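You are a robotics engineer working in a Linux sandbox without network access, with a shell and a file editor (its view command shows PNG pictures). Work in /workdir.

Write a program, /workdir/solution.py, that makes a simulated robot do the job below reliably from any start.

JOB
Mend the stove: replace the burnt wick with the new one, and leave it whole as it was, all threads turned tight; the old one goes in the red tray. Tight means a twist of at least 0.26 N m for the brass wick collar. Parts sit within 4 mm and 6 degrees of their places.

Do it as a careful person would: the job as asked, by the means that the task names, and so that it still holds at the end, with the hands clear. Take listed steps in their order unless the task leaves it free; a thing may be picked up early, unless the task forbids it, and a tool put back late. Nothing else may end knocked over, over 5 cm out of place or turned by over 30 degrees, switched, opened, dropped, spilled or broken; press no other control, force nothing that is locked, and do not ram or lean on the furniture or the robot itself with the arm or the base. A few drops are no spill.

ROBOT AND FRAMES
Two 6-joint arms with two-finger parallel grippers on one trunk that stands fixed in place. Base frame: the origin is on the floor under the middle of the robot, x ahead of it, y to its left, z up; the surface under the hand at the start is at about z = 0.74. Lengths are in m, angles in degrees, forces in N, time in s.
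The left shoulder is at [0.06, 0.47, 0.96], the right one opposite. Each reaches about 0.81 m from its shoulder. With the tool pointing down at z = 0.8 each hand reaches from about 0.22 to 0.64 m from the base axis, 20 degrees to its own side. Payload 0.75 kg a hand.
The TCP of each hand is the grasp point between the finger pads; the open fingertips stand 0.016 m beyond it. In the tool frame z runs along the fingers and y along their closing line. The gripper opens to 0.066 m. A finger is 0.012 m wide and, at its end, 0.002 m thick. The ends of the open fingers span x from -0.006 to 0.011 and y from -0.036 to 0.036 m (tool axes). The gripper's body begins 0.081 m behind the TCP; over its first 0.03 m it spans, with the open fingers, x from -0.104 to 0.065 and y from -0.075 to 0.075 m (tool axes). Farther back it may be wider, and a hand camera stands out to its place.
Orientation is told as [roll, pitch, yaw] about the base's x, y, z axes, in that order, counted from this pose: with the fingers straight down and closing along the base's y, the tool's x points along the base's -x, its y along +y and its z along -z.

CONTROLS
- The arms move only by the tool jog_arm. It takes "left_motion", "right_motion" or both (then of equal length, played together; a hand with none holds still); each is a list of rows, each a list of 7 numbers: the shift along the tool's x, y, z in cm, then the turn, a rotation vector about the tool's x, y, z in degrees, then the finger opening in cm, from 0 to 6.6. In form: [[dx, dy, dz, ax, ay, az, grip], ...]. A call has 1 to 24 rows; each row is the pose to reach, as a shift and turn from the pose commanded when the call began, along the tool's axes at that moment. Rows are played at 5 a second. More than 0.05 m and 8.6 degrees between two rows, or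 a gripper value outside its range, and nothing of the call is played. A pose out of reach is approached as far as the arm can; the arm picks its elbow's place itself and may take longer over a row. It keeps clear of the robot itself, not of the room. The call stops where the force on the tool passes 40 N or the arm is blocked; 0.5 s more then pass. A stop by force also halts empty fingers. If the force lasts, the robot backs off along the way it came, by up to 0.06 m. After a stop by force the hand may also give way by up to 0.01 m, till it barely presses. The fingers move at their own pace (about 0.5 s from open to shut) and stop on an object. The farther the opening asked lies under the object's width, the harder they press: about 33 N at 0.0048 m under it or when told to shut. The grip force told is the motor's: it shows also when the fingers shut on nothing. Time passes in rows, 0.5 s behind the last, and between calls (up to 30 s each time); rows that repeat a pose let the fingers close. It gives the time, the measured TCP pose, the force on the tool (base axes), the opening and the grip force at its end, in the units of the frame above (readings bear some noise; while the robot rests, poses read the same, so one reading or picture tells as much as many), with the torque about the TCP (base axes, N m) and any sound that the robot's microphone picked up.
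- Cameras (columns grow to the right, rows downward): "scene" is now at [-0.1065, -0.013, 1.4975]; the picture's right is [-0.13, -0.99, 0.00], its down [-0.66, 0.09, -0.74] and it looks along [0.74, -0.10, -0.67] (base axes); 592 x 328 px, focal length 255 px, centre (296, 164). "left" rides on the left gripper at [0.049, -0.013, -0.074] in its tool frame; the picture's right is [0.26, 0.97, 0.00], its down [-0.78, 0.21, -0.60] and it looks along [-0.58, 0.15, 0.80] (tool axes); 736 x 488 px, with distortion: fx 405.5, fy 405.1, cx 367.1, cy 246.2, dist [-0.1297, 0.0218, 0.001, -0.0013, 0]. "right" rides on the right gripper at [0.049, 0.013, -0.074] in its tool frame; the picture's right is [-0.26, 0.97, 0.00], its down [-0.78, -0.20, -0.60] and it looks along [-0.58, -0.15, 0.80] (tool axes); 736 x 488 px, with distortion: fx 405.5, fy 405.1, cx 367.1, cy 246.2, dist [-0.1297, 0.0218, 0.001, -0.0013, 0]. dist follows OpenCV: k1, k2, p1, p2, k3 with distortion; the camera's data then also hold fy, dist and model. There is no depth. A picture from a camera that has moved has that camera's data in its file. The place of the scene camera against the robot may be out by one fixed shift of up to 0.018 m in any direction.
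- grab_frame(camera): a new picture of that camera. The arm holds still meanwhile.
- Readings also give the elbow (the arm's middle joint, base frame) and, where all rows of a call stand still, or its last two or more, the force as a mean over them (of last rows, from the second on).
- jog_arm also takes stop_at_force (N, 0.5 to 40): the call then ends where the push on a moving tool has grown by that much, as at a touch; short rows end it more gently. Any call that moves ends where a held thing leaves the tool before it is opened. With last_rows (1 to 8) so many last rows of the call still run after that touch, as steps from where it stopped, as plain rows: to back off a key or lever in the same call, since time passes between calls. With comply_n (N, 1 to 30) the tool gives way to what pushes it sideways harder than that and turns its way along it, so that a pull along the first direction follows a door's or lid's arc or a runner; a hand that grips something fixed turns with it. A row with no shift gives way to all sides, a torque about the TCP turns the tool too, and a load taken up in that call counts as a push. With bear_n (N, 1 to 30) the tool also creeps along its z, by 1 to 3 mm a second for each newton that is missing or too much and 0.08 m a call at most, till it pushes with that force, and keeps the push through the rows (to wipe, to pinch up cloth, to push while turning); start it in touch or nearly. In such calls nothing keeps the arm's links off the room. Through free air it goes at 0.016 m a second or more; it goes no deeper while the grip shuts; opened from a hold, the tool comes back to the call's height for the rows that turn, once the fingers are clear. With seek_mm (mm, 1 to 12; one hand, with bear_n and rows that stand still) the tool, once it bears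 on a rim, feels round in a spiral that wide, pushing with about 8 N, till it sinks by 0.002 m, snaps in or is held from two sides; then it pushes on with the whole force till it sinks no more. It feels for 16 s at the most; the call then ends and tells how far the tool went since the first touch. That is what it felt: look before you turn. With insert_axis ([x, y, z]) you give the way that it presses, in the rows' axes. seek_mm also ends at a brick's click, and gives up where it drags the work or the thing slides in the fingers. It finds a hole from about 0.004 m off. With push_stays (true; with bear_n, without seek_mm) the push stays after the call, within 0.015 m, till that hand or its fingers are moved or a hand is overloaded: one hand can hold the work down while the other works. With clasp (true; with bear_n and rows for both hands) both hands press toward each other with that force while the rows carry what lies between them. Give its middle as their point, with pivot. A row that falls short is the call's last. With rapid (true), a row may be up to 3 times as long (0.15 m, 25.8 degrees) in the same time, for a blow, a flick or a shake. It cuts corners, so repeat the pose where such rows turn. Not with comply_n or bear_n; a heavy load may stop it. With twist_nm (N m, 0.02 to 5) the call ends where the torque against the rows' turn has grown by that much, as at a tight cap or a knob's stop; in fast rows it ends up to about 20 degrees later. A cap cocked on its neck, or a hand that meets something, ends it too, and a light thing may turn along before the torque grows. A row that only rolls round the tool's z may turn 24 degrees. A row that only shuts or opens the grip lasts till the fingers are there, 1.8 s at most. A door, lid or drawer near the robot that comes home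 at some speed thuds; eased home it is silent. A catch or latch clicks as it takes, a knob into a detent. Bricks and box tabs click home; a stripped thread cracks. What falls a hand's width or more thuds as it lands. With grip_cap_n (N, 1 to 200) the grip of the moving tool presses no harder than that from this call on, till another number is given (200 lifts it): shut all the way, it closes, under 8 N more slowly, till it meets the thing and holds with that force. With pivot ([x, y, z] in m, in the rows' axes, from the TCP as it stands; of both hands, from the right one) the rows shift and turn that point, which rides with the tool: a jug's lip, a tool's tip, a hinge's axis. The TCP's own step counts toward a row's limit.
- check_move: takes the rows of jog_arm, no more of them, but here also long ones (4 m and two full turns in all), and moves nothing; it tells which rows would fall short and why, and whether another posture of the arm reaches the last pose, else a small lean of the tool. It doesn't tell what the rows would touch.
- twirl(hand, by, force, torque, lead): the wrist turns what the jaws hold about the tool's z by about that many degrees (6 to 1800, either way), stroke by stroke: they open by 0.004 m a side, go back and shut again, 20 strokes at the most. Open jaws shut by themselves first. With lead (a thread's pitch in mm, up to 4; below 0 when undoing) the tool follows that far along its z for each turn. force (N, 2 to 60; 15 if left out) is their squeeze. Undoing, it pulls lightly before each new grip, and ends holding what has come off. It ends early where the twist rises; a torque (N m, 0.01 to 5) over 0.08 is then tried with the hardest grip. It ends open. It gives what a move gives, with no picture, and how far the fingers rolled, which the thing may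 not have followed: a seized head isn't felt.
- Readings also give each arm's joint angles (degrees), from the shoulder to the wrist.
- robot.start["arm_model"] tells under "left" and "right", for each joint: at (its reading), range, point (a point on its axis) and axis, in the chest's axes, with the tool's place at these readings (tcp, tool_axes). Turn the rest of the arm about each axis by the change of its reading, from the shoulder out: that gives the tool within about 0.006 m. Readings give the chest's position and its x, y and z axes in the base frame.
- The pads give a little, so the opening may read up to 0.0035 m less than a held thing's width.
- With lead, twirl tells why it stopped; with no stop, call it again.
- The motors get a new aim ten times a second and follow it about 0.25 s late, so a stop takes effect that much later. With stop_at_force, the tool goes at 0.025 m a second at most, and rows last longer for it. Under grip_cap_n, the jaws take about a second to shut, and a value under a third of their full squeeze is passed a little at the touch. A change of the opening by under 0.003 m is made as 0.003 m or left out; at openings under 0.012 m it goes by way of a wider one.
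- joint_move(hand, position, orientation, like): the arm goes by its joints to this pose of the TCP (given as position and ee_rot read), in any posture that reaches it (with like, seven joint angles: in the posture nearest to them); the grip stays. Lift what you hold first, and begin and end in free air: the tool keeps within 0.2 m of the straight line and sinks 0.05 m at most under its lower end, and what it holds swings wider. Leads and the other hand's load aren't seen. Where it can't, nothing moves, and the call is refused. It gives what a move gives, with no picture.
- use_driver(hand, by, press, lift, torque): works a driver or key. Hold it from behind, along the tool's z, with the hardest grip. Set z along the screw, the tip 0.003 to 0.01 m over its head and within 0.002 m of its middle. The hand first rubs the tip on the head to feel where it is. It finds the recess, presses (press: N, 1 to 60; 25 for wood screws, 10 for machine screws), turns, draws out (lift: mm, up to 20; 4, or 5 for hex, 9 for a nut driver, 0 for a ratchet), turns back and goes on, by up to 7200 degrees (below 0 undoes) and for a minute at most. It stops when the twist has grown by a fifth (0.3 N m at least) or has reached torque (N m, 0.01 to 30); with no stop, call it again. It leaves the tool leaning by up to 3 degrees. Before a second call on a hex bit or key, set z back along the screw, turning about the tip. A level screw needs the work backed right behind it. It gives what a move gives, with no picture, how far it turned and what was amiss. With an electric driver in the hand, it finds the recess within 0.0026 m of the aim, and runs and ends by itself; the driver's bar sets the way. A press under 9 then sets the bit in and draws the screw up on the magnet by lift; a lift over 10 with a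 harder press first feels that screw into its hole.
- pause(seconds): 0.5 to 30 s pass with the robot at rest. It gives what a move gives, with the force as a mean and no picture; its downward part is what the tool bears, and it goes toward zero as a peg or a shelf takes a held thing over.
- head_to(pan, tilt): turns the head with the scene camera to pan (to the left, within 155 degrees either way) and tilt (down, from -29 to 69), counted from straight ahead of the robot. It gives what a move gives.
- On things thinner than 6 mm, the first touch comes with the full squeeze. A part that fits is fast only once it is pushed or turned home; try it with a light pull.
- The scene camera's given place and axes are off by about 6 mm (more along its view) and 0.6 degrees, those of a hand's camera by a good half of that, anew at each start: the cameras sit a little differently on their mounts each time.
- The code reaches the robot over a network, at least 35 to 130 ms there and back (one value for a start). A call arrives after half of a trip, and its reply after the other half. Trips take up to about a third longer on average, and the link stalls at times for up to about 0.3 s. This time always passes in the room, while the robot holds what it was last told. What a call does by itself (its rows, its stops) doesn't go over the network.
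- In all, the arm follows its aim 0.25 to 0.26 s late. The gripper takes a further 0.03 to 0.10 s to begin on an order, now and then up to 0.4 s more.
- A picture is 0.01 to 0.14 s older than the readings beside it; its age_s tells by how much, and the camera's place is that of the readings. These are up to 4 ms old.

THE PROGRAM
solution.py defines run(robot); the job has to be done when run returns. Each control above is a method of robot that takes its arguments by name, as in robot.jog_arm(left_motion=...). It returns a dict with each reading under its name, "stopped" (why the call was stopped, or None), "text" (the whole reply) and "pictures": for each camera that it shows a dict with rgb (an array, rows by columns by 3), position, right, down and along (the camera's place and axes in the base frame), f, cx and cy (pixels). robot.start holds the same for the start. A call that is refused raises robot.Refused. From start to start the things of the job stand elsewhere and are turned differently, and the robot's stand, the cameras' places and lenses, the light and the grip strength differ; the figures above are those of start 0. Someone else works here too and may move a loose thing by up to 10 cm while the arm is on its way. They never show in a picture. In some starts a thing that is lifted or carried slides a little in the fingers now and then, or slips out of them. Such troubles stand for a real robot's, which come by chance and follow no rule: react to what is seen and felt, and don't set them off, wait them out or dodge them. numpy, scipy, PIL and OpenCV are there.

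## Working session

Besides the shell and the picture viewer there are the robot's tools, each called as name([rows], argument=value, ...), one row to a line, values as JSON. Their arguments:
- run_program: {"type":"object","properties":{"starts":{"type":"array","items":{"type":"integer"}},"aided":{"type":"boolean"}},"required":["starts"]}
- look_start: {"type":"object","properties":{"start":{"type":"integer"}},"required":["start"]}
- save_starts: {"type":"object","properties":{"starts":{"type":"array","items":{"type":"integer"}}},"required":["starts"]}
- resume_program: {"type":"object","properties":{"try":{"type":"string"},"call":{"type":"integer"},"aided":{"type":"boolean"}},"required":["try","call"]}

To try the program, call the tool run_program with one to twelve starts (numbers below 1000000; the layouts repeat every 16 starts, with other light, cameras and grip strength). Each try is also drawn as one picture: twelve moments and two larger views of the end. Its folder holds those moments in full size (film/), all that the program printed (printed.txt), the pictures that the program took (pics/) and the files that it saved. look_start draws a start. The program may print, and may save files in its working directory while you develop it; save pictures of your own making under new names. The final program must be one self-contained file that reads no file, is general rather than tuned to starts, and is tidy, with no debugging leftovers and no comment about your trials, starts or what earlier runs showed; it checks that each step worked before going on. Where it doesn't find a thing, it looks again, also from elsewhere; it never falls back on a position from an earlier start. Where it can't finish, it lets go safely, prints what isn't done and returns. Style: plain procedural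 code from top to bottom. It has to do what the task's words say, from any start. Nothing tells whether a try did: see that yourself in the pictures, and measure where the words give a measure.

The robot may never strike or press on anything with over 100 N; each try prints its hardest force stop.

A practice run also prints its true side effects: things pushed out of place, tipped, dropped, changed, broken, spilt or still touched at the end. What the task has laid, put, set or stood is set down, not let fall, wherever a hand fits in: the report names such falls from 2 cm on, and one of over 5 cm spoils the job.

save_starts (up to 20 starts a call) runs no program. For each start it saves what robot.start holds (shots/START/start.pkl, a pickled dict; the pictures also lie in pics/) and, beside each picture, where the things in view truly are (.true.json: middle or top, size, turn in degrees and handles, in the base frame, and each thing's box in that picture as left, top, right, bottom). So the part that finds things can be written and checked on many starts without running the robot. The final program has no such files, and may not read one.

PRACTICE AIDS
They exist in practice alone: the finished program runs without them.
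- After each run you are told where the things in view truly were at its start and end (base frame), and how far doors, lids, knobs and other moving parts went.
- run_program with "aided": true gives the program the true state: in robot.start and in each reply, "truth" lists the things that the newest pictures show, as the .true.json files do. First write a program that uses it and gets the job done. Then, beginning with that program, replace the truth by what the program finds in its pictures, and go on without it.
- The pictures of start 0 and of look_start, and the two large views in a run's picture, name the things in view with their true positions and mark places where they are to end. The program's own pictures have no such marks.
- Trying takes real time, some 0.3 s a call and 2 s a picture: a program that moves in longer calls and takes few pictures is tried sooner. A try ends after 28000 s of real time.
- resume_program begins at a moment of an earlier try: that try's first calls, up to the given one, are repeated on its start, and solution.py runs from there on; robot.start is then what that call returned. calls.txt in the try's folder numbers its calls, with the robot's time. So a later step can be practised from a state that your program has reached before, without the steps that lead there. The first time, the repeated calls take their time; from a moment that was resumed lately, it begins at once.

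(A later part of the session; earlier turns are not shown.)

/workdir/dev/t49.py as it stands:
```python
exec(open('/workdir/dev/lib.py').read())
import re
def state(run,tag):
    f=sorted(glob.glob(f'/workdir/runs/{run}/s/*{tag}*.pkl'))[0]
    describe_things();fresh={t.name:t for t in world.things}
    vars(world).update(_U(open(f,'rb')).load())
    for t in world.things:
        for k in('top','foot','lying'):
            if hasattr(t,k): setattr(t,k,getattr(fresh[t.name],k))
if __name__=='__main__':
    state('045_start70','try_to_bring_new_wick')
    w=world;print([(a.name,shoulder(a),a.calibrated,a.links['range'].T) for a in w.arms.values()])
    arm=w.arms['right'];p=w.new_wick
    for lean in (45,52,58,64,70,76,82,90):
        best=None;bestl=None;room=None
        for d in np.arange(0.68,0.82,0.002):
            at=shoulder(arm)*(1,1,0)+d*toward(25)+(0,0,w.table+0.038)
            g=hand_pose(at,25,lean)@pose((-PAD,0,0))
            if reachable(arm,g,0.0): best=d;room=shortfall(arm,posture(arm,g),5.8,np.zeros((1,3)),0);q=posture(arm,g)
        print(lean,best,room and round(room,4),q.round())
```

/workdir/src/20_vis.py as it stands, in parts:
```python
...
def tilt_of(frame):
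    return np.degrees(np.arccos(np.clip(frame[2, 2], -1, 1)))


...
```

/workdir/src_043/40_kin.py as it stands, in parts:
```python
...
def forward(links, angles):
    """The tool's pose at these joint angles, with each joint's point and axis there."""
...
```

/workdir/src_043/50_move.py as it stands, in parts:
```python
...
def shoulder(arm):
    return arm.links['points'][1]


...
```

```bash
cd /workdir && sed -n 1418,1990p solution.py
```

```text
# ---------------------------------------------------------------- planning

PAD = 0.003         # the middle of the finger pads along the tool's x
STANDOFF = 0.042    # how far back along its fingers the hand comes in from
THREAD = 0.006      # how high the collar sits before its thread takes
SPARE = 0.005       # reach that a plan keeps in hand


def free_spots(radius, arms, near, reach=(0.31, 0.55), without=None, kept=()):
    """Patches of bare table, the best first: near a place, in the arms' easy reach and clear of those kept."""
    stove = world.tank.frame[:3, 3]
    places = (square(70) * 0.01 + (WORK_AREA[0], stove[1], world.table)).reshape(-1, 3)
    x, aside = places[:, 0], np.abs(places[:, 1] - stove[1])
    good = (x - radius > STAND_FRONT + 0.077) & (x + radius < stove[0] + 0.03 + 0.35 * aside) & (aside + radius < 0.63)
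    taken = [thing for thing in world.things + list(kept) if thing is not without and not holder(thing)]
    room = np.min([norm((places - middle_of(thing))[:, :2], axis=1) - extent(thing, thing.frame)[2]
                   - 0.1 * (not root(thing).known) for thing in taken], 0) - radius
    cost = norm(places[:, :2] - near, axis=1) + 10 * np.maximum(0.05 - room, 0)
    for arm in arms:
        distance = norm((places - shoulder(arm))[:, :2], axis=1)
        good &= (distance > reach[0]) & (distance < reach[1] + 0.18)
        cost += 20 * np.maximum(distance - reach[1], 0)
    good &= room > 0.015
    while good.any():
        spot = new_thing('table', [], 0, 0, 1000 * radius)
        spot.frame, spot.known = pose(places[good][cost[good].argmin()]), True
        yield spot
        good &= norm(places - spot.frame[:3, 3], axis=1) > 0.045


def choose_park(part):
    """Keeps a patch of table beside the stove for a part."""
    arm = world.worker
    near = world.tank.frame[:2, 3] + (-0.15, (0.4 if part.top.out else 0.08) * arm.side)
    world.parks.pop(part, None)
    reach = 0.30 + part.top.out, 0.55 + part.top.out
    for spot in free_spots(part.radius, [arm], near, reach, part, world.parks.values()):
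        world.parks[part] = spot
        return spot
    raise GiveUp(f'there is no room on the table for the {part.name}')


def place_on(part, base):
    """The part's frame when it stands on base, but for a turn about its axis."""
    rise = part.seat - base.seat + THREAD * (part is world.collar) if base is part.guide else base.floor
    return pose(apply(base.frame, (0, 0, rise)), root(base).frame[:3, :3])


def stray_turn(part):
    """Degrees by which a part on its guide is turned from the nearest of its proper turns."""
    turn = turn_between(place_on(part, part.guide), part.frame)
    return (turn + part.period / 2) % part.period - part.period / 2 if part.period else 0


def is_seated(part):
    """Whether the part sits on its guide; the collar may be anywhere along its thread."""
    off = inv(place_on(part, part.guide)) @ part.frame
    if part is world.collar:
        return norm(off[:2, 3]) < 0.02 and -0.02 < off[2, 3] < 0.004 and tilt_of(off) < 6
    level = -0.005 < off[2, 3] < 0.003 and tilt_of(off) < 3.2
    return level and norm(off[:2, 3]) < 0.004 and abs(stray_turn(part)) < 3.5


def centre_on_guide(part):
    """Notes a part that sits on its guide as being exactly on its axis, so that errors do not add up."""
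    place = place_on(part, part.guide)
    off = inv(place) @ part.frame
    shift_pile(part, place @ pose((0, 0, off[2, 3] * (part is world.collar)), (0, 0, bearing(off[:, 0]))))


def headroom(part, frame):
    """How far a part at frame must rise to be clear of what it rests on."""
    return max(overlap(part, frame, obstacles(part)), 0) + CLEARANCE


def hover(arm, frame, grip, height, spare=0.002):
    """Tool pose for holding a part `height` above frame, tipped about its foot as far as the reach demands."""
    for tip in (0, 2, 4, 7):
        turn = pose(turn=tip * toward(heading_to(arm, frame[:3, 3]) - 90))[:3, :3]
        goal = pose(frame[:3, 3] + (0, 0, height), turn @ frame[:3, :3]) @ grip
        if reachable(arm, goal, spare):
            return goal
    return None


def has_room(arm, part, hold, goal, spare):
    """Whether the open hand can come in to goal, and back out, without touching anything but the part."""
    return all(reachable(arm, stop, spare)
               and shortfall(arm, posture(arm, stop), hold.opening, obstacles(part), hold.margin) < 0
               for stop in (goal, backed(goal, STANDOFF)))


def workable(arm, part, frame, hold, grip, spare=SPARE):
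    """Whether the hand can take the part so at frame and lift it, or set it down there."""
    return (tilt_of(frame @ grip) > 120 and has_room(arm, part, hold, frame @ grip, spare)
            and hover(arm, frame, grip, headroom(part, frame), spare) is not None)


def grips(arm, part, frame, hold):
    """Tool poses, in the part's frame, for taking it by this hold at frame; the most natural first."""
    end = pose((0, 0, hold.height - part.seat), (180 * (hold is part.foot), 0, 0))
    natural = toward(heading_to(arm, frame[:3, 3])) if abs(frame[2, 2]) > 0.87 else (0, 0, -1)
    first = bearing(natural @ (frame @ end)[:3, :3])
    ways = product(range(-180, 180, 90 if part.period == 90 else 30), hold.leans, (0, 180))
    costs = 1, 6 if hold.wall else 0.6, 0.5
    for turn, lean, spin in sorted(ways, key=lambda way: np.abs(way) @ costs):
        yaw = turn + (45 + 90 * round((first - 45) / 90) if part.period == 90 else first)
        straight = hand_pose(-hold.out * toward(yaw), yaw, 0, -90 * arm.side * hold.wall)
        yield spun(end @ straight @ pose(turn=(hold.tilt, 0, 0)) @ pose(turn=(0, -lean, 0)), spin) @ pose((-PAD, 0, 0))


def has_failed(part, goal):
    """Whether taking the part at about this tool pose has twice come to nothing."""
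    gaps = (gap_between(miss, goal) for miss in part.misses)
    return sum(norm(shift) < 0.015 and norm(turn) < 18 for shift, turn in gaps) > 1


def picks(part, frame, hold):
    """The arms and grips that can take the part by this hold at frame."""
    for arm in (world.worker, other_arm(world.worker)):
        for grip in grips(arm, part, frame, hold):
            if not has_failed(part, frame @ grip) and workable(arm, part, frame, hold, grip):
                yield arm, hold, grip


def placement(arm, part, base, grip, spare=SPARE):
    """A frame in which this grip can set the part on base, or None."""
    frame = place_on(part, base)
    heading = heading_to(arm, frame[:3, 3])
    facing = frame[:3, :3] @ (grip[:3, 2] - 10 * grip[:3, 3] - 0.1 * grip[:3, 0])
    natural = (heading - bearing(facing) + 180) % 360 - 180
    yaws = natural + np.array([0, -25, 25, -50, 50, -80, 80, -120, 120, 180])
    if base is part.guide and part.period:
        yaws = np.arange(0, 360, part.period)
    elif base is part.guide and abs(natural) < 25:
        yaws = np.r_[0, yaws]
    for yaw, inward in product(yaws, (0, 0.01, 0.02) if base is world.tray else (0,)):
        goal = pose(-inward * toward(heading)) @ spun(frame, yaw)
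        if workable(arm, part, goal, part.top, grip, spare):
            return goal
    return None


def plan_carry(part, frame, base, spare=SPARE):
    """An arm, hold and grip that take the part from frame to base in one go, or None."""
    return next((pick for pick in picks(part, frame, part.top)
                 if placement(pick[0], part, base, pick[2], spare) is not None), None)


def stopovers(part, base):
    """Patches of table from which the part can go on to base."""
    first = holder(part) or nearest_arm(part)
    for arms in ([first, nearest_arm(base)], world.arms.values()):
        for spot in islice(free_spots(part.radius, arms, middle_of(part)[:2], without=part), 8):
            if plan_carry(part, spot.frame, base, 2 * SPARE):
                yield spot


def plan_hand_over(giver, part, grip):
    """A frame in which a part held by its foot can be offered to the other hand, and that hand's grip; or None."""
    taker, around = other_arm(giver), obstacles(part)
    for x, rise in product((0.36, 0.42), (0.2, 0.27, 0.34)):
        level = pose((x, 0, world.table + rise)) @ tipped(part, 90, -90 * giver.side)
        frames = [spun(level, spin) for spin in range(0, 360, 30)]
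        for frame in sorted(frames, key=lambda frame: (frame @ grip)[2, 2] - 10 * (frame @ grip)[2, 3])[:5]:
            if overlap(part, frame, around) > -CLEARANCE or not has_room(giver, part, part.foot, frame @ grip, 0.02):
                continue
            giving = hand_balls(frame @ grip, part.foot.opening)
            for other in grips(taker, part, frame, part.top):
                taking = hand_balls(frame @ other, part.top.opening)
                apart = cdist(giving[:, :3], taking[:, :3]) - giving[:, 3:] - taking[:, 3]
                if apart.min() > 0.008 and has_room(taker, part, part.top, frame @ other, 0.02):
                    return frame, other
    return None


def plan_pick(part, frame, base):
    """How to take a part from frame to base: directly, by way of a stopover, or by its foot to turn it; or None."""
    options = list(picks(part, frame, part.top))
    stops = chain([(base, 0.03)] * (base is world.tray), [(base, SPARE)],
                  ((spot, 2 * SPARE) for spot in (stopovers(part, base) if options else [])))
    for stop, spare in stops:
        for arm, hold, grip in options:
            if placement(arm, part, stop, grip, spare) is not None:
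                return arm, hold, grip
    return next((pick for pick in picks(part, frame, part.foot) if plan_hand_over(pick[0], part, pick[2])), None)


def plan_shift(part, options):
    """For a round part that lies awkwardly: one of these picks and a handier frame to lay it in, or two Nones."""
    spots = free_spots(part.radius + 0.03, [world.worker], middle_of(part)[:2], without=part)
    for spot, way in product(islice(spots, 4), [] if part.period else attitudes(part)[2:]):
        frames = [spun(spot.frame @ way, spin) for spin in range(0, 360, 10)]
        for arm, hold, grip in options if options and plan_pick(part, frames[0], spot) else []:
            frame = min(frames, key=lambda frame: (frame @ grip)[2, 2])
            if workable(arm, part, frame, hold, grip):
                return (arm, hold, grip), frame
    return None, None


def choose_pick(part, base):
    """The arm, hold and grip with which to take up a part that is to go to base."""
    any_way = (pick for hold in (*part.lying, part.top, part.foot) for pick in picks(part, part.frame, hold))
    pick = plan_pick(part, part.frame, base) or plan_shift(part, list(any_way))[0]
    if pick is None:
        part.misses.clear()
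        for thing in (root(part), root(base)):
            lose(thing, thing.fallen)
        raise Trouble(f'the {part.name} cannot be taken from where it seems to be to its place')
    return pick


# ---------------------------------------------------------------- carrying

PRESS = 0.004       # how far the command goes on beyond a touch


def confirm(view, part):
    """Measures a part and what it rests on; what is not there is noted as lost."""
    base_seen = part.on is None or observe_standing(view, root(part)) is not False
    room = 0.008 if part.on is None else 0.005 if part.on is world.tray else 0.0015
    turns = (3, 3, 4) if part.fallen else (1.8, 1.8, 3 if part.period else 0)
    if not observe(view, part, (room, room, 0.004 if part.fallen else 0.002), turns, least=FAINT):
        if not base_seen:
            lose(root(part), fallen=False)
        lose(part, fallen=part.fallen or part.on is not None)
        raise Trouble(f'the {part.name} is not where it should be')


def check_base(view, base):
    """Looks past the held part at where it is to go."""
    bottom = root(base)
    if not still_standing(view, bottom, 0.008 if base is world.tray else 0.003):
        lose(bottom, fallen=False)
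        for result in search(view, base, base.frame[:3, 3], 0.12)[:1] if base is world.tray else []:
            note_found(base, result['frame'])
        raise Trouble(f'the {bottom.name} is not where it was')


def measure_turn(arm, top):
    """Finds from a distance, where handles and knobs show, how a thing and the tank under it are turned."""
    view = look_at(arm, middle_of(top), 0.27, lean=15)
    for thing in (top, top.on) if top.on else (top,):
        others = surroundings([thing])
        frame = best_yaw(view, thing.solids, thing.frame, thing.period, others)
        result = locate(view, thing.solids, frame, freedoms(frame, 0.002, (0.7, 0.7, 3)), others)
        if result['share'] < SEEN:
            lose(root(thing), fallen=False)
            raise Trouble(f'the {thing.name} is not where it was')
        thing.frame = spun(thing.frame, turn_between(thing.frame, result['frame']))


def take(arm, part, hold):
    """Shuts the fingers on the part that lies between them."""
    set_fingers(arm, 0, 200 if hold.wall else part.squeeze)
    if abs(arm.gap - hold.width) > 0.0015 + hold.slack * hold.width:
        set_fingers(arm, hold.opening)
        move(arm, backed(tool_at(arm, arm.aim), STANDOFF))
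        raise Trouble(f'the fingers did not close on the {part.name} as they should')
    arm.held, arm.hold, arm.grip = part, hold, inv(part.frame) @ tool(arm)


def line_up(arm, goal):
    """Settles the hand at goal in free air; where it stays off, its command is tied to the readings anew."""
    for _ in range(3):
        move(arm, goal)
        settle(arm, 0.002)
        if norm(gap_between(tool(arm), goal)[0]) < 0.006:
            return
        rebase(arm)
    raise Trouble(f'the {arm.name} hand cannot be lined up')


def come_in(arm, goal):
    """Lines the open hand up with goal, and moves it in along its fingers."""
    line_up(arm, backed(goal, STANDOFF - 0.01))
    stopped = move(arm, goal)
    if not stopped:
        settle(arm, 0.0012, gains=[0.8])
    if stopped or (inv(goal) @ tool(arm))[2, 3] < -0.006:
        move(arm, backed(goal, STANDOFF))
        raise Trouble(f'the {arm.name} hand met something on its way in')
    settle(arm, 0.0012, gains=(0.5, 0.35, 0.25, 0.25, 0.25))


def draw_clear(arm, part):
    """Draws a fallen part away from anything tall that it lies against, so that it cannot hook on when lifted."""
    around, middle = obstacles(part), middle_of(part)
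    _, _, radius, bottom = extent(part, part.frame)
    tall = around[(norm((around - middle)[:, :2], axis=1) < radius) & (around[:, 2] > middle[2] + 0.02)]
    if bottom < world.table + 0.005 and len(tall):
        frame = pose(0.035 * toward(bearing(middle - tall.mean(0)))) @ arm.origin
        if all(hover(arm, frame, arm.grip, height) is not None for height in (0.008, headroom(part, frame))):
            move(arm, hover(arm, frame, arm.grip, 0.008), step=0.005)
            arm.origin = frame


def lift_off(arm):
    """Lifts the held part straight off what it rests on; lets go of it there if it sticks."""
    part, base = arm.held, arm.held.on
    arm.origin = tool_at(arm, arm.aim) @ inv(arm.grip)
    part.on = None
    if part.fallen:
        draw_clear(arm, part)
    stops = [hover(arm, arm.origin, arm.grip, share * headroom(part, arm.origin)) for share in (0.55, 1)]
    for step in (0.007, 0.003):
        if stops[-1] is not None and not move(arm, *stops, step=step):
            if stops[-1][2, 3] - tool(arm)[2, 3] > 0.02:
                break
            return settle(arm, 0.004)
    move(arm, arm.origin @ arm.grip)
    let_go(arm)
    part.on = base
    back_out(arm)
    raise Trouble(f'the {part.name} does not come up')


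def grasp(arm, part, hold, grip):
    """Goes to the part, measures it from close by and takes hold of it."""
    calibrate(arm)
    if hold is part.foot:
        calibrate(other_arm(arm))
    go_to_rest(other_arm(arm))
    arm.opening = hold.opening
    part.misses.append(part.frame @ grip)
    travel(arm, backed(part.frame @ grip, STANDOFF))
    confirm(look(arm), part)
    come_in(arm, part.frame @ grip)
    take(arm, part, hold)


def wiggle(arm, centre, radius):
    """Circles the pressing hand, so that a part that has caught on a rim finds its way in."""
    circle = [pose(radius * min(1, k / 4) * toward(45 * k)) @ centre for k in range(1, 14)]
    move(arm, *circle, centre)


def lower(arm, goal, entry):
    """Lowers the held part to goal, minding the fit that begins `entry` above it; tells whether it may be let go."""
    target = goal @ arm.grip
    move(arm, raised(target, entry + 0.006))
    settle(arm, 0.0008 if entry else 0.002)
    for level in [entry - 0.009] * (entry > 0.015) + [0]:
        for count, radius in enumerate((0.004, 0.006, 0.008, None)):
            move(arm, raised(target, level - PRESS), step=0.004)
            height = tool(arm)[2, 3] - target[2, 3]
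            if height < level + (0.003 if entry else 0.018) or (count and height < entry - 0.004):
                break
            if radius is None or not entry:
                return False
            wiggle(arm, raised(target, height - PRESS), radius)
    if entry:
        move(arm, raised(target, height))
    return True


def let_go(arm):
    """Takes the push off the held part and opens the fingers."""
    arm.held = None
    arm.trim, arm.aim = np.zeros(6), arm.angles.copy()
    press(arm, 0)
    set_fingers(arm, arm.hold.opening)


def back_out(arm):
    """Draws the open hand back along its fingers, and inward where its reach ends."""
    for inward in (0, 0.005, 0.012):
        goal = backed(pose(-inward * toward(heading_to(arm, tool(arm)[:3, 3]))) @ tool(arm), STANDOFF)
        if reachable(arm, goal):
            break
    move(arm, goal)


def set_down(arm, base, goal):
    """Carries the held part to goal on base (None: the table), sets it there and looks at how it sits."""
    part, fitted = arm.held, base is arm.held.guide
    for distance in (0.06, 0) if base is world.tray else (0,):
        above = hover(arm, goal, arm.grip, headroom(part, goal))
        travel(arm, backed(above, distance) if distance and reachable(arm, backed(above, distance)) else above)
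        view = look(arm)
        observe_held(view, arm)
        if base:
            offset = inv(base.frame) @ goal
            check_base(view, base)
            goal = base.frame @ offset
    if not lower(arm, goal, part.entry * fitted):
        move(arm, above)
        if base:
            put_aside(arm)
        raise Trouble(f'the {part.name} did not go down into its place')
    let_go(arm)
    part.frame, part.on, part.fallen = goal, base, tilt_of(goal) > 4
    back_out(arm)
    before = world.tank.frame
    confirm(look(arm), part)
    if fitted and part.top.out:
        # The wide parts hide the tank and have some play, which must not add up from one to the next.
        drift = (world.tank.frame - before)[:3, 3]
        shift_pile(world.tank, pose(-unit(drift) * min(norm(drift), 0.001)) @ world.tank.frame)
    if part.period > 90 and not part.fallen:
        measure_turn(arm, part)


def set_on_first(arm, stops):
    """Sets the held part on the first of these things or patches of table that its grip allows."""
    for stop in stops:
        goal = placement(arm, arm.held, stop, arm.grip, 0.002 if stop.solids else SPARE)
        if goal is not None:
            set_down(arm, stop if stop.solids else None, goal)
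            return True
    return False


def put_aside(arm):
    """Stands or lays the held part on the nearest free patch of table, or else puts it back where it was."""
    part = arm.held
    spots = islice(free_spots(part.radius, [arm], middle_of(part)[:2]), 12)
    if arm.hold is not part.top or not set_on_first(arm, spots):
        lying = plan_shift(part, [(arm, arm.hold, arm.grip)])[1]
        set_down(arm, None, arm.origin if lying is None else lying)


def hand_over(giver):
    """Turns a part over: it is held out by its foot, and the other hand takes it by its top."""
    part, taker = giver.held, other_arm(giver)
    plan = plan_hand_over(giver, part, giver.grip)
    if plan is None:
        return put_aside(giver)
    frame, grip = plan
    travel(giver, frame @ giver.grip)
    settle(giver, 0.003)
    taker.opening = part.top.opening
    try:
        travel(taker, backed(part.frame @ grip, 2.5 * STANDOFF))
        for distance, room in ((2.5 * STANDOFF, 0.007), (STANDOFF, 0.003)):
            move(taker, backed(part.frame @ grip, distance))
            if not observe_held(look(taker), giver, room):
                raise Trouble(f'the {part.name} does not show in the {giver.name} hand')
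        come_in(taker, part.frame @ grip)
        take(taker, part, part.top)
    except Trouble:
        go_to_rest(taker)
        raise
    let_go(giver)
    back_out(giver)
    go_to_rest(giver)
    taker.origin = giver.origin


def carry_on(part, base):
    """Does the next thing that it takes to get a part onto base."""
    arm = holder(part)
    if arm and part.on:
        let_go(arm)
        back_out(arm)
    elif arm and not root(base).known:
        put_aside(arm)
    elif arm and arm.hold is part.foot:
        hand_over(arm)
    elif arm:
        if arm.hold in part.lying or not set_on_first(arm, chain([base], stopovers(part, base))):
            put_aside(arm)
    elif not world.tank.known:
        find(world.tank)
    elif not root(part).known:
        find(root(part))
    elif not root(base).known:
        find(root(base))
    elif part is world.collar and is_seated(part):
        unscrew_collar(world.worker)
    else:
        arm, hold, grip = choose_pick(part, base)
        grasp(arm, part, hold, grip)
        lift_off(arm)
        part.misses.clear()


def in_place(part, base):
    """Whether the part sits as it should on base, or stands on the table if there is none."""
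    if holder(part) or not root(part).known:
        return False
    if base is None:
        return part.on is None and not part.fallen
    if base is part.guide:
        return part.on is base and is_seated(part)
    x, y, z = apply(inv(base.frame), middle_of(part))
    return base.known and max(abs(x), abs(y)) < 0.04 and z < base.floor + part.height / 2 + 0.006


def try_to_bring(part, base, steps):
    """Works at getting a part onto base (None: the table) from wherever it is; tells whether it got there."""
    failures = 0
    for _ in range(steps):
        if in_place(part, base):
            break
        try:
            if failures >= 3 and holder(part) and not part.on:
                failures = 0
                put_aside(holder(part))
            else:
                carry_on(part, base or choose_park(part))
        except Trouble as trouble:
            print(f'Trying again: {trouble}.')
            failures += 1
    if not in_place(part, base):
        return False
    world.parks.pop(part, None)
    if base is part.guide:
        centre_on_guide(part)
    return True


def bring(part, base=None):
    if not try_to_bring(part, base, 30):
        raise GiveUp(f'the {part.name} could not be brought to its place')


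def fit_over(part, under):
    """Fits a part over another; where it does not go in, or has shifted the other, that one is seen to first."""
    for _ in range(4):
        if try_to_bring(part, part.guide, 9) and not is_missing(look(world.worker), under):
            return
        bring(part)
        lose(under, fallen=True)
        bring(under, under.guide)
    raise GiveUp(f'the {part.name} could not be fitted')


def off_axis(things, lean):
    """How far the last of these fitted things stands off the first one's axis; notes how each of them is turned."""
    view, places = look_at(world.worker, middle_of(world.chimney), 0.29, lean=lean), []
    for thing in things:
        frame, others = raised(flat_on_table(thing), thing.seat), surroundings([thing])
        if thing.period:
            frame = spun(frame, turn_between(frame, best_yaw(view, thing.solids, frame, thing.period, others)))
        free = freedoms(frame, (0.003, 0.003, 0), (0, 0, 3 if thing.period else 0))
        result = locate(view, thing.solids, frame, free, others)
        if result['share'] < FAINT:
            lose(world.tank, fallen=False)
            raise Trouble(f'the {thing.name} is not where it was')
        thing.frame = spun(thing.frame, turn_between(thing.frame, result['frame']))
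        places.append(result['frame'][:2, 3])
    return np.r_[places[-1] - places[0], 0]


def nudge(part, shift):
    """Shifts and squares a fitted part without lifting it; it takes along those below, once their play is used up."""
    arm, hold, grip = choose_pick(part, part.guide)
    grasp(arm, part, hold, grip)
    move(arm, pose(shift) @ spun(part.frame, -stray_turn(part)) @ arm.grip)
    settle(arm, 0.0008)
    let_go(arm)
    centre_on_guide(part)
    part.misses.clear()
    back_out(arm)
    confirm(look(arm), part)


def true_up(part):
    """Sees to it that the play of the fits under the topmost part has not added up."""
    for count in range(5):
        try:
            off = off_axis((world.tank, world.chimney, part.guide), 20) + off_axis((part.guide, part), -5)
            if norm(off) < 0.0026 + 0.0002 * count and is_seated(part):
                return
            nudge(part, -off)
        except Trouble as trouble:
            print(f'Trying again: {trouble}.')
        bring(part, part.guide)
    raise GiveUp(f'the {part.name} could not be centred over the tank')


# ---------------------------------------------------------------- the collar
```

```bash
cd /workdir && cat dev/lib.py && cat > dev/t50.py <<'E'
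exec(open('/workdir/dev/t49.py').read().split("if __name__")[0])
state('045_start70','try_to_bring_new_wick')
w=world;arm=w.arms['right']
print(arm.links['range'].T, shoulder(arm), arm.offsets.round(2), w.table)
print(arm.links['points'].round(3))
# planar brute force: reach of the TCP at the wick's top
for lim in (66,68,69,70):
  for h in (0.038,0.044):
    best=(0,)
    for q3 in np.arange(20,80,0.25):
        for q5 in np.arange(-20,40,1.0):
            q=np.array([25,lim,q3,0,q5,0.])
            f=forward(arm.links,q)[0]
            if abs(f[2,3]-w.table-h)<0.0012:
                d=norm((f[:3,3]-shoulder(arm))[:2])
                if d>best[0]: best=(round(d,4),q3,q5,round(180-tilt_of(f),1))
    print(lim,h,best)
E
python dev/t50.py; ls runs | tail -15; cat runs/046_start86/printed.txt | head -40
```

```text
import glob,pickle,time,sys,json
for _f in sorted(glob.glob('/workdir/src/[1-8]*.py')): exec(compile(open(_f).read(),_f,'exec'))
np.set_printoptions(precision=4,suppress=True,linewidth=170)
def overlay(view,solids,frame=np.eye(4),others=(),img=None,scale=1,col=(255,0,255),gamma=0.7,gap=4):
    if img is None: img=cv2.resize((255*(view['rgb']/255)**gamma).astype('uint8'),None,fx=scale,fy=scale,interpolation=cv2.INTER_CUBIC)
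    if solids:
        pts,n,st=visible_edges(view,*seen_from(view,frame,solids,list(others)),gap)
        for u in project(view,pts): cv2.circle(img,tuple(np.round(((u+0.5)*scale-0.5)*16).astype(int)),12,col,-1,cv2.LINE_AA,4)
    return img
def sheet(imgs,out='/workdir/pics/m.png',cols=2):
    h=max(i.shape[0] for i in imgs);w=max(i.shape[1] for i in imgs);rows=(len(imgs)+cols-1)//cols
    W=np.zeros((h*rows,w*cols,3),'uint8')
    for k,i in enumerate(imgs): W[(k//cols)*h:(k//cols)*h+i.shape[0],(k%cols)*w:(k%cols)*w+i.shape[1]]=i
    cv2.imwrite(out,W[...,::-1])
def fmt(T): return f"{(T[:3,3]*1000).round(1)} {turn_of(T).round(1)}"
import io,types
class _U(pickle.Unpickler):
    def find_class(s,m,n): return Record if n=='Record' else super().find_class(m,n)
def load_view(run,n,remodel=True):
    d=pickle.load(open(f'/workdir/runs/{run}/v/{n:03d}.pkl','rb'))
    describe_things();fresh={t.name:t for t in world.things}
    vars(world).update(_U(io.BytesIO(d['world'])).load())
    if remodel:
        for t in world.things:
            for k in('solids','points','period','top','foot','lying'):
                if hasattr(fresh[t.name],k) and (k in('solids','points','period') or not hasattr(t,k)): setattr(t,k,getattr(fresh[t.name],k))
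        for a in world.arms.values():
            if hasattr(a,'chain'): a.links=a.chain
    v=prepare(d['pic']);v.update(pose=d['pose'],cover=d['cover'],truth=d['truth'],hand=d['hand'],call=d['call']);return v
def raw_view(run,n,gap=0.066):
    f=glob.glob(f'/workdir/runs/{run}/pics/{n:03d}_*.json')[0];p=json.load(open(f));p['rgb']=cv2.imread(f[:-4]+'png')[...,::-1]
    ref=load_view('037_start14',17)
    v=prepare(p);v.update(pose=camera_pose(p),cover=ref['cover']);describe_things();return v
[[-175. -104.    2. -175. -105. -175.]
 [ 175.   70.  178.  175.  126.  175.]] [ 0.0598 -0.4701  0.9601] [0. 0. 0. 0. 0. 0.] 0.7393987278196095
[[ 0.06  -0.47   0.912]
 [ 0.06  -0.47   0.96 ]
 [ 0.179 -0.3    1.185]
 [ 0.293 -0.138  1.214]
 [ 0.349 -0.057  1.228]
 [ 0.348 -0.059  1.124]]
66 0.038 (np.float64(0.7313), np.float64(54.75), np.float64(-2.0), np.float64(61.3))
66 0.044 (np.float64(0.7348), np.float64(52.75), np.float64(1.0), np.float64(60.3))
68 0.038 (np.float64(0.7395), np.float64(49.75), np.float64(2.0), np.float64(60.3))
68 0.044 (np.float64(0.7426), np.float64(49.0), np.float64(2.0), np.float64(61.0))
69 0.038 (np.float64(0.7431), np.float64(48.5), np.float64(1.0), np.float64(61.5))
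69 0.044 (np.float64(0.7464), np.float64(48.5), np.float64(-1.0), np.float64(63.5))
70 0.038 (np.float64(0.7468), np.float64(48.0), np.float64(-2.0), np.float64(64.0))
70 0.044 (np.float64(0.7497), np.float64(47.25), np.float64(-2.0), np.float64(64.8))
045_start66
045_start70
045_start72
046_start74
046_start75
046_start76
046_start77
046_start80
046_start81
046_start82
046_start83
046_start84
046_start85
046_start86
046_start87
Trying again: the new wick is not where it should be.
Trying again: the new wick cannot be taken from where it seems to be to its place.
Trying again: the new wick cannot be taken from where it seems to be to its place.
Trying again: the new wick cannot be taken from where it seems to be to its place.
Trying again: the new wick cannot be taken from where it seems to be to its place.
Trying again: the new wick cannot be taken from where it seems to be to its place.
Trying again: the new wick cannot be taken from where it seems to be to its place.
Trying again: the new wick cannot be taken from where it seems to be to its place.
Trying again: the new wick cannot be taken from where it seems to be to its place.
Trying again: the new wick cannot be taken from where it seems to be to its place.
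Trying again: the new wick cannot be taken from where it seems to be to its place.
Stopped: the new wick could not be brought to its place.
Not done: fitting the new wick, screwing the collar tight, putting the stove together.
```

```bash
cd /workdir && ls shots | head -40 | tr '\n' ' '; ls shots/1 shots/1/pics; ls runs/046_start86 | head; python - <<'E'
import json,glob,numpy as np
f=glob.glob('/workdir/shots/1/pics/*scene*.true.json')[0]
print(open(f).read()[:1500])
E
```

```text
0 1 10 11 12 13 14 15 2 3 4 5 6 7 8 9 shots/1:
pics
start.pkl

shots/1/pics:
000_left.json
000_left.png
000_left.true.json
000_right.json
000_right.png
000_right.true.json
000_scene.json
000_scene.png
000_scene.true.json
calls.txt
film
film.png
pics
printed.txt
solution.py
{"time_s": 0.0, "things": [{"name": "new wick", "centre": [0.537, 0.062, 0.763], "size": [0.047, 0.047, 0.046], "yaw": 105.0, "tilt": 0, "foot_top_z": [0.74, 0.786], "box": [304, 185, 315, 199]}, {"name": "flame spreader", "centre": [0.55, 0.25, 0.86], "size": [0.045, 0.045, 0.04], "yaw": -90.0, "tilt": 0, "foot_top_z": [0.84, 0.88]}, {"name": "burner cone", "centre": [0.55, 0.25, 0.844], "size": [0.08, 0.08, 0.083], "yaw": -90.0, "tilt": 0, "foot_top_z": [0.803, 0.886]}, {"name": "stove chimney", "centre": [0.55, 0.25, 0.85], "size": [0.204, 0.138, 0.108], "yaw": -90.0, "tilt": 0, "foot_top_z": [0.796, 0.904], "handles": [[0.55, 0.339, 0.857], [0.55, 0.161, 0.857]], "box": [243, 156, 291, 192]}, {"name": "stove top plate", "centre": [0.55, 0.25, 0.902], "size": [0.164, 0.164, 0.02], "yaw": -90.0, "tilt": 0, "foot_top_z": [0.892, 0.912], "box": [245, 148, 286, 178]}, {"name": "iron pan rest", "centre": [0.55, 0.25, 0.913], "size": [0.149, 0.149, 0.028], "yaw": -90.0, "tilt": 0, "foot_top_z": [0.899, 0.927], "box": [247, 149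, 284, 173]}, {"name": "stove scrap", "top": [0.359, -0.046, 0.744], "size": [0.104, 0.104], "yaw": -51.0}, {"name": "red tray", "centre": [0.359, -0.046, 0.755], "size": [0.11, 0.11, 0.03], "yaw": -51.0, "tilt": 0, "foot_top_z": [0.74, 0.77], "box": [314, 214, 354, 251]}, {"name": "paraffin stove tank", "centre": [0.539, 0.251, 0.799], "size": [0.174, 0.195, 0.118], "yaw": -90.0, "tilt": 0, "foot_top_z": [0.74, 0.858], "box": [246, 175, 288, 203]}]}
```

```bash
cd /workdir && python - <<'E'
import json,glob,numpy as np
rng=np.random.default_rng(0)
S=np.array([[0.06,0.47],[0.06,-0.47]])
tot={k:[] for k in (0.721,0.735,0.745,0.755)}
for s in range(16):
    T={}
    for f in glob.glob(f'/workdir/shots/{s}/pics/*.true.json'):
        for t in json.load(open(f))['things']: T[t['name']]=t
    out=[]
    for n in ('new wick','red tray','paraffin stove tank'):
        if n in T:
            c=np.array(T[n]['centre'][:2]);out.append((n[:8],c.tolist(),round(np.linalg.norm(c-S,axis=1).min(),3)))
    c=np.array(T['new wick']['centre'][:2]) if 'new wick' in T else None
    if c is not None:
        a=rng.uniform(0,2*np.pi,20000);r=rng.uniform(0.05,0.1,20000)
        p=c+np.c_[r*np.cos(a),r*np.sin(a)];d=np.linalg.norm(p[:,None]-S,axis=2).min(1)
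        for k in tot: tot[k].append((d>k).mean())
    print(s,out)
print({k:round(np.mean(v),4) for k,v in tot.items()})
E
grep -l "new wick is not where" runs/0[3-4]*/printed.txt | wc -l; ls -d runs/0[3-4]*_start* | wc -l;  grep -l "tray is not where" runs/0[3-4]*/printed.txt | wc -l
```

```text
0 [('new wick', [0.382, 0.047], np.float64(0.532)), ('red tray', [0.544, -0.225], np.float64(0.542)), ('paraffin', [0.538, 0.151], np.float64(0.575))]
1 [('new wick', [0.537, 0.062], np.float64(0.628)), ('red tray', [0.359, -0.046], np.float64(0.519)), ('paraffin', [0.539, 0.251], np.float64(0.527))]
2 [('new wick', [0.328, 0.069], np.float64(0.482)), ('red tray', [0.533, 0.032], np.float64(0.645)), ('paraffin', [0.538, 0.251], np.float64(0.526))]
3 [('new wick', [0.313, 0.023], np.float64(0.514)), ('red tray', [0.536, -0.007], np.float64(0.664)), ('paraffin', [0.538, 0.201], np.float64(0.548))]
4 [('new wick', [0.459, 0.044], np.float64(0.584)), ('red tray', [0.604, -0.051], np.float64(0.687)), ('paraffin', [0.539, 0.301], np.float64(0.508))]
5 [('new wick', [0.387, 0.225], np.float64(0.409)), ('red tray', [0.547, 0.028], np.float64(0.658)), ('paraffin', [0.538, 0.301], np.float64(0.507))]
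6 [('new wick', [0.599, 0.053], np.float64(0.681)), ('red tray', [0.536, -0.078], np.float64(0.617)), ('paraffin', [0.538, 0.201], np.float64(0.548))]
7 [('new wick', [0.387, 0.021], np.float64(0.555)), ('red tray', [0.575, -0.007], np.float64(0.693)), ('paraffin', [0.538, 0.251], np.float64(0.526))]
8 [('new wick', [0.348, 0.071], np.float64(0.492)), ('red tray', [0.552, 0.035], np.float64(0.657)), ('paraffin', [0.539, 0.301], np.float64(0.508))]
9 [('new wick', [0.398, 0.026], np.float64(0.558)), ('red tray', [0.581, 0.015], np.float64(0.692)), ('paraffin', [0.539, 0.201], np.float64(0.549))]
10 [('new wick', [0.398, -0.048], np.float64(0.541)), ('red tray', [0.527, -0.009], np.float64(0.656)), ('paraffin', [0.539, 0.251], np.float64(0.527))]
11 [('new wick', [0.413, -0.036], np.float64(0.559)), ('red tray', [0.583, -0.153], np.float64(0.612)), ('paraffin', [0.539, 0.201], np.float64(0.549))]
12 [('new wick', [0.529, -0.108], np.float64(0.592)), ('red tray', [0.373, -0.14], np.float64(0.455)), ('paraffin', [0.538, 0.151], np.float64(0.575))]
13 [('new wick', [0.582, 0.096], np.float64(0.642)), ('red tray', [0.377, 0.055], np.float64(0.522)), ('paraffin', [0.538, 0.251], np.float64(0.526))]
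14 [('new wick', [0.506, 0.081], np.float64(0.592)), ('paraffin', [0.538, 0.301], np.float64(0.507))]
15 [('new wick', [0.612, 0.061], np.float64(0.687)), ('red tray', [0.388, 0.103], np.float64(0.492)), ('paraffin', [0.589, 0.251], np.float64(0.573))]
{0.721: np.float64(0.0405), 0.735: np.float64(0.0263), 0.745: np.float64(0.0169), 0.755: np.float64(0.01)}
4
82
6
```

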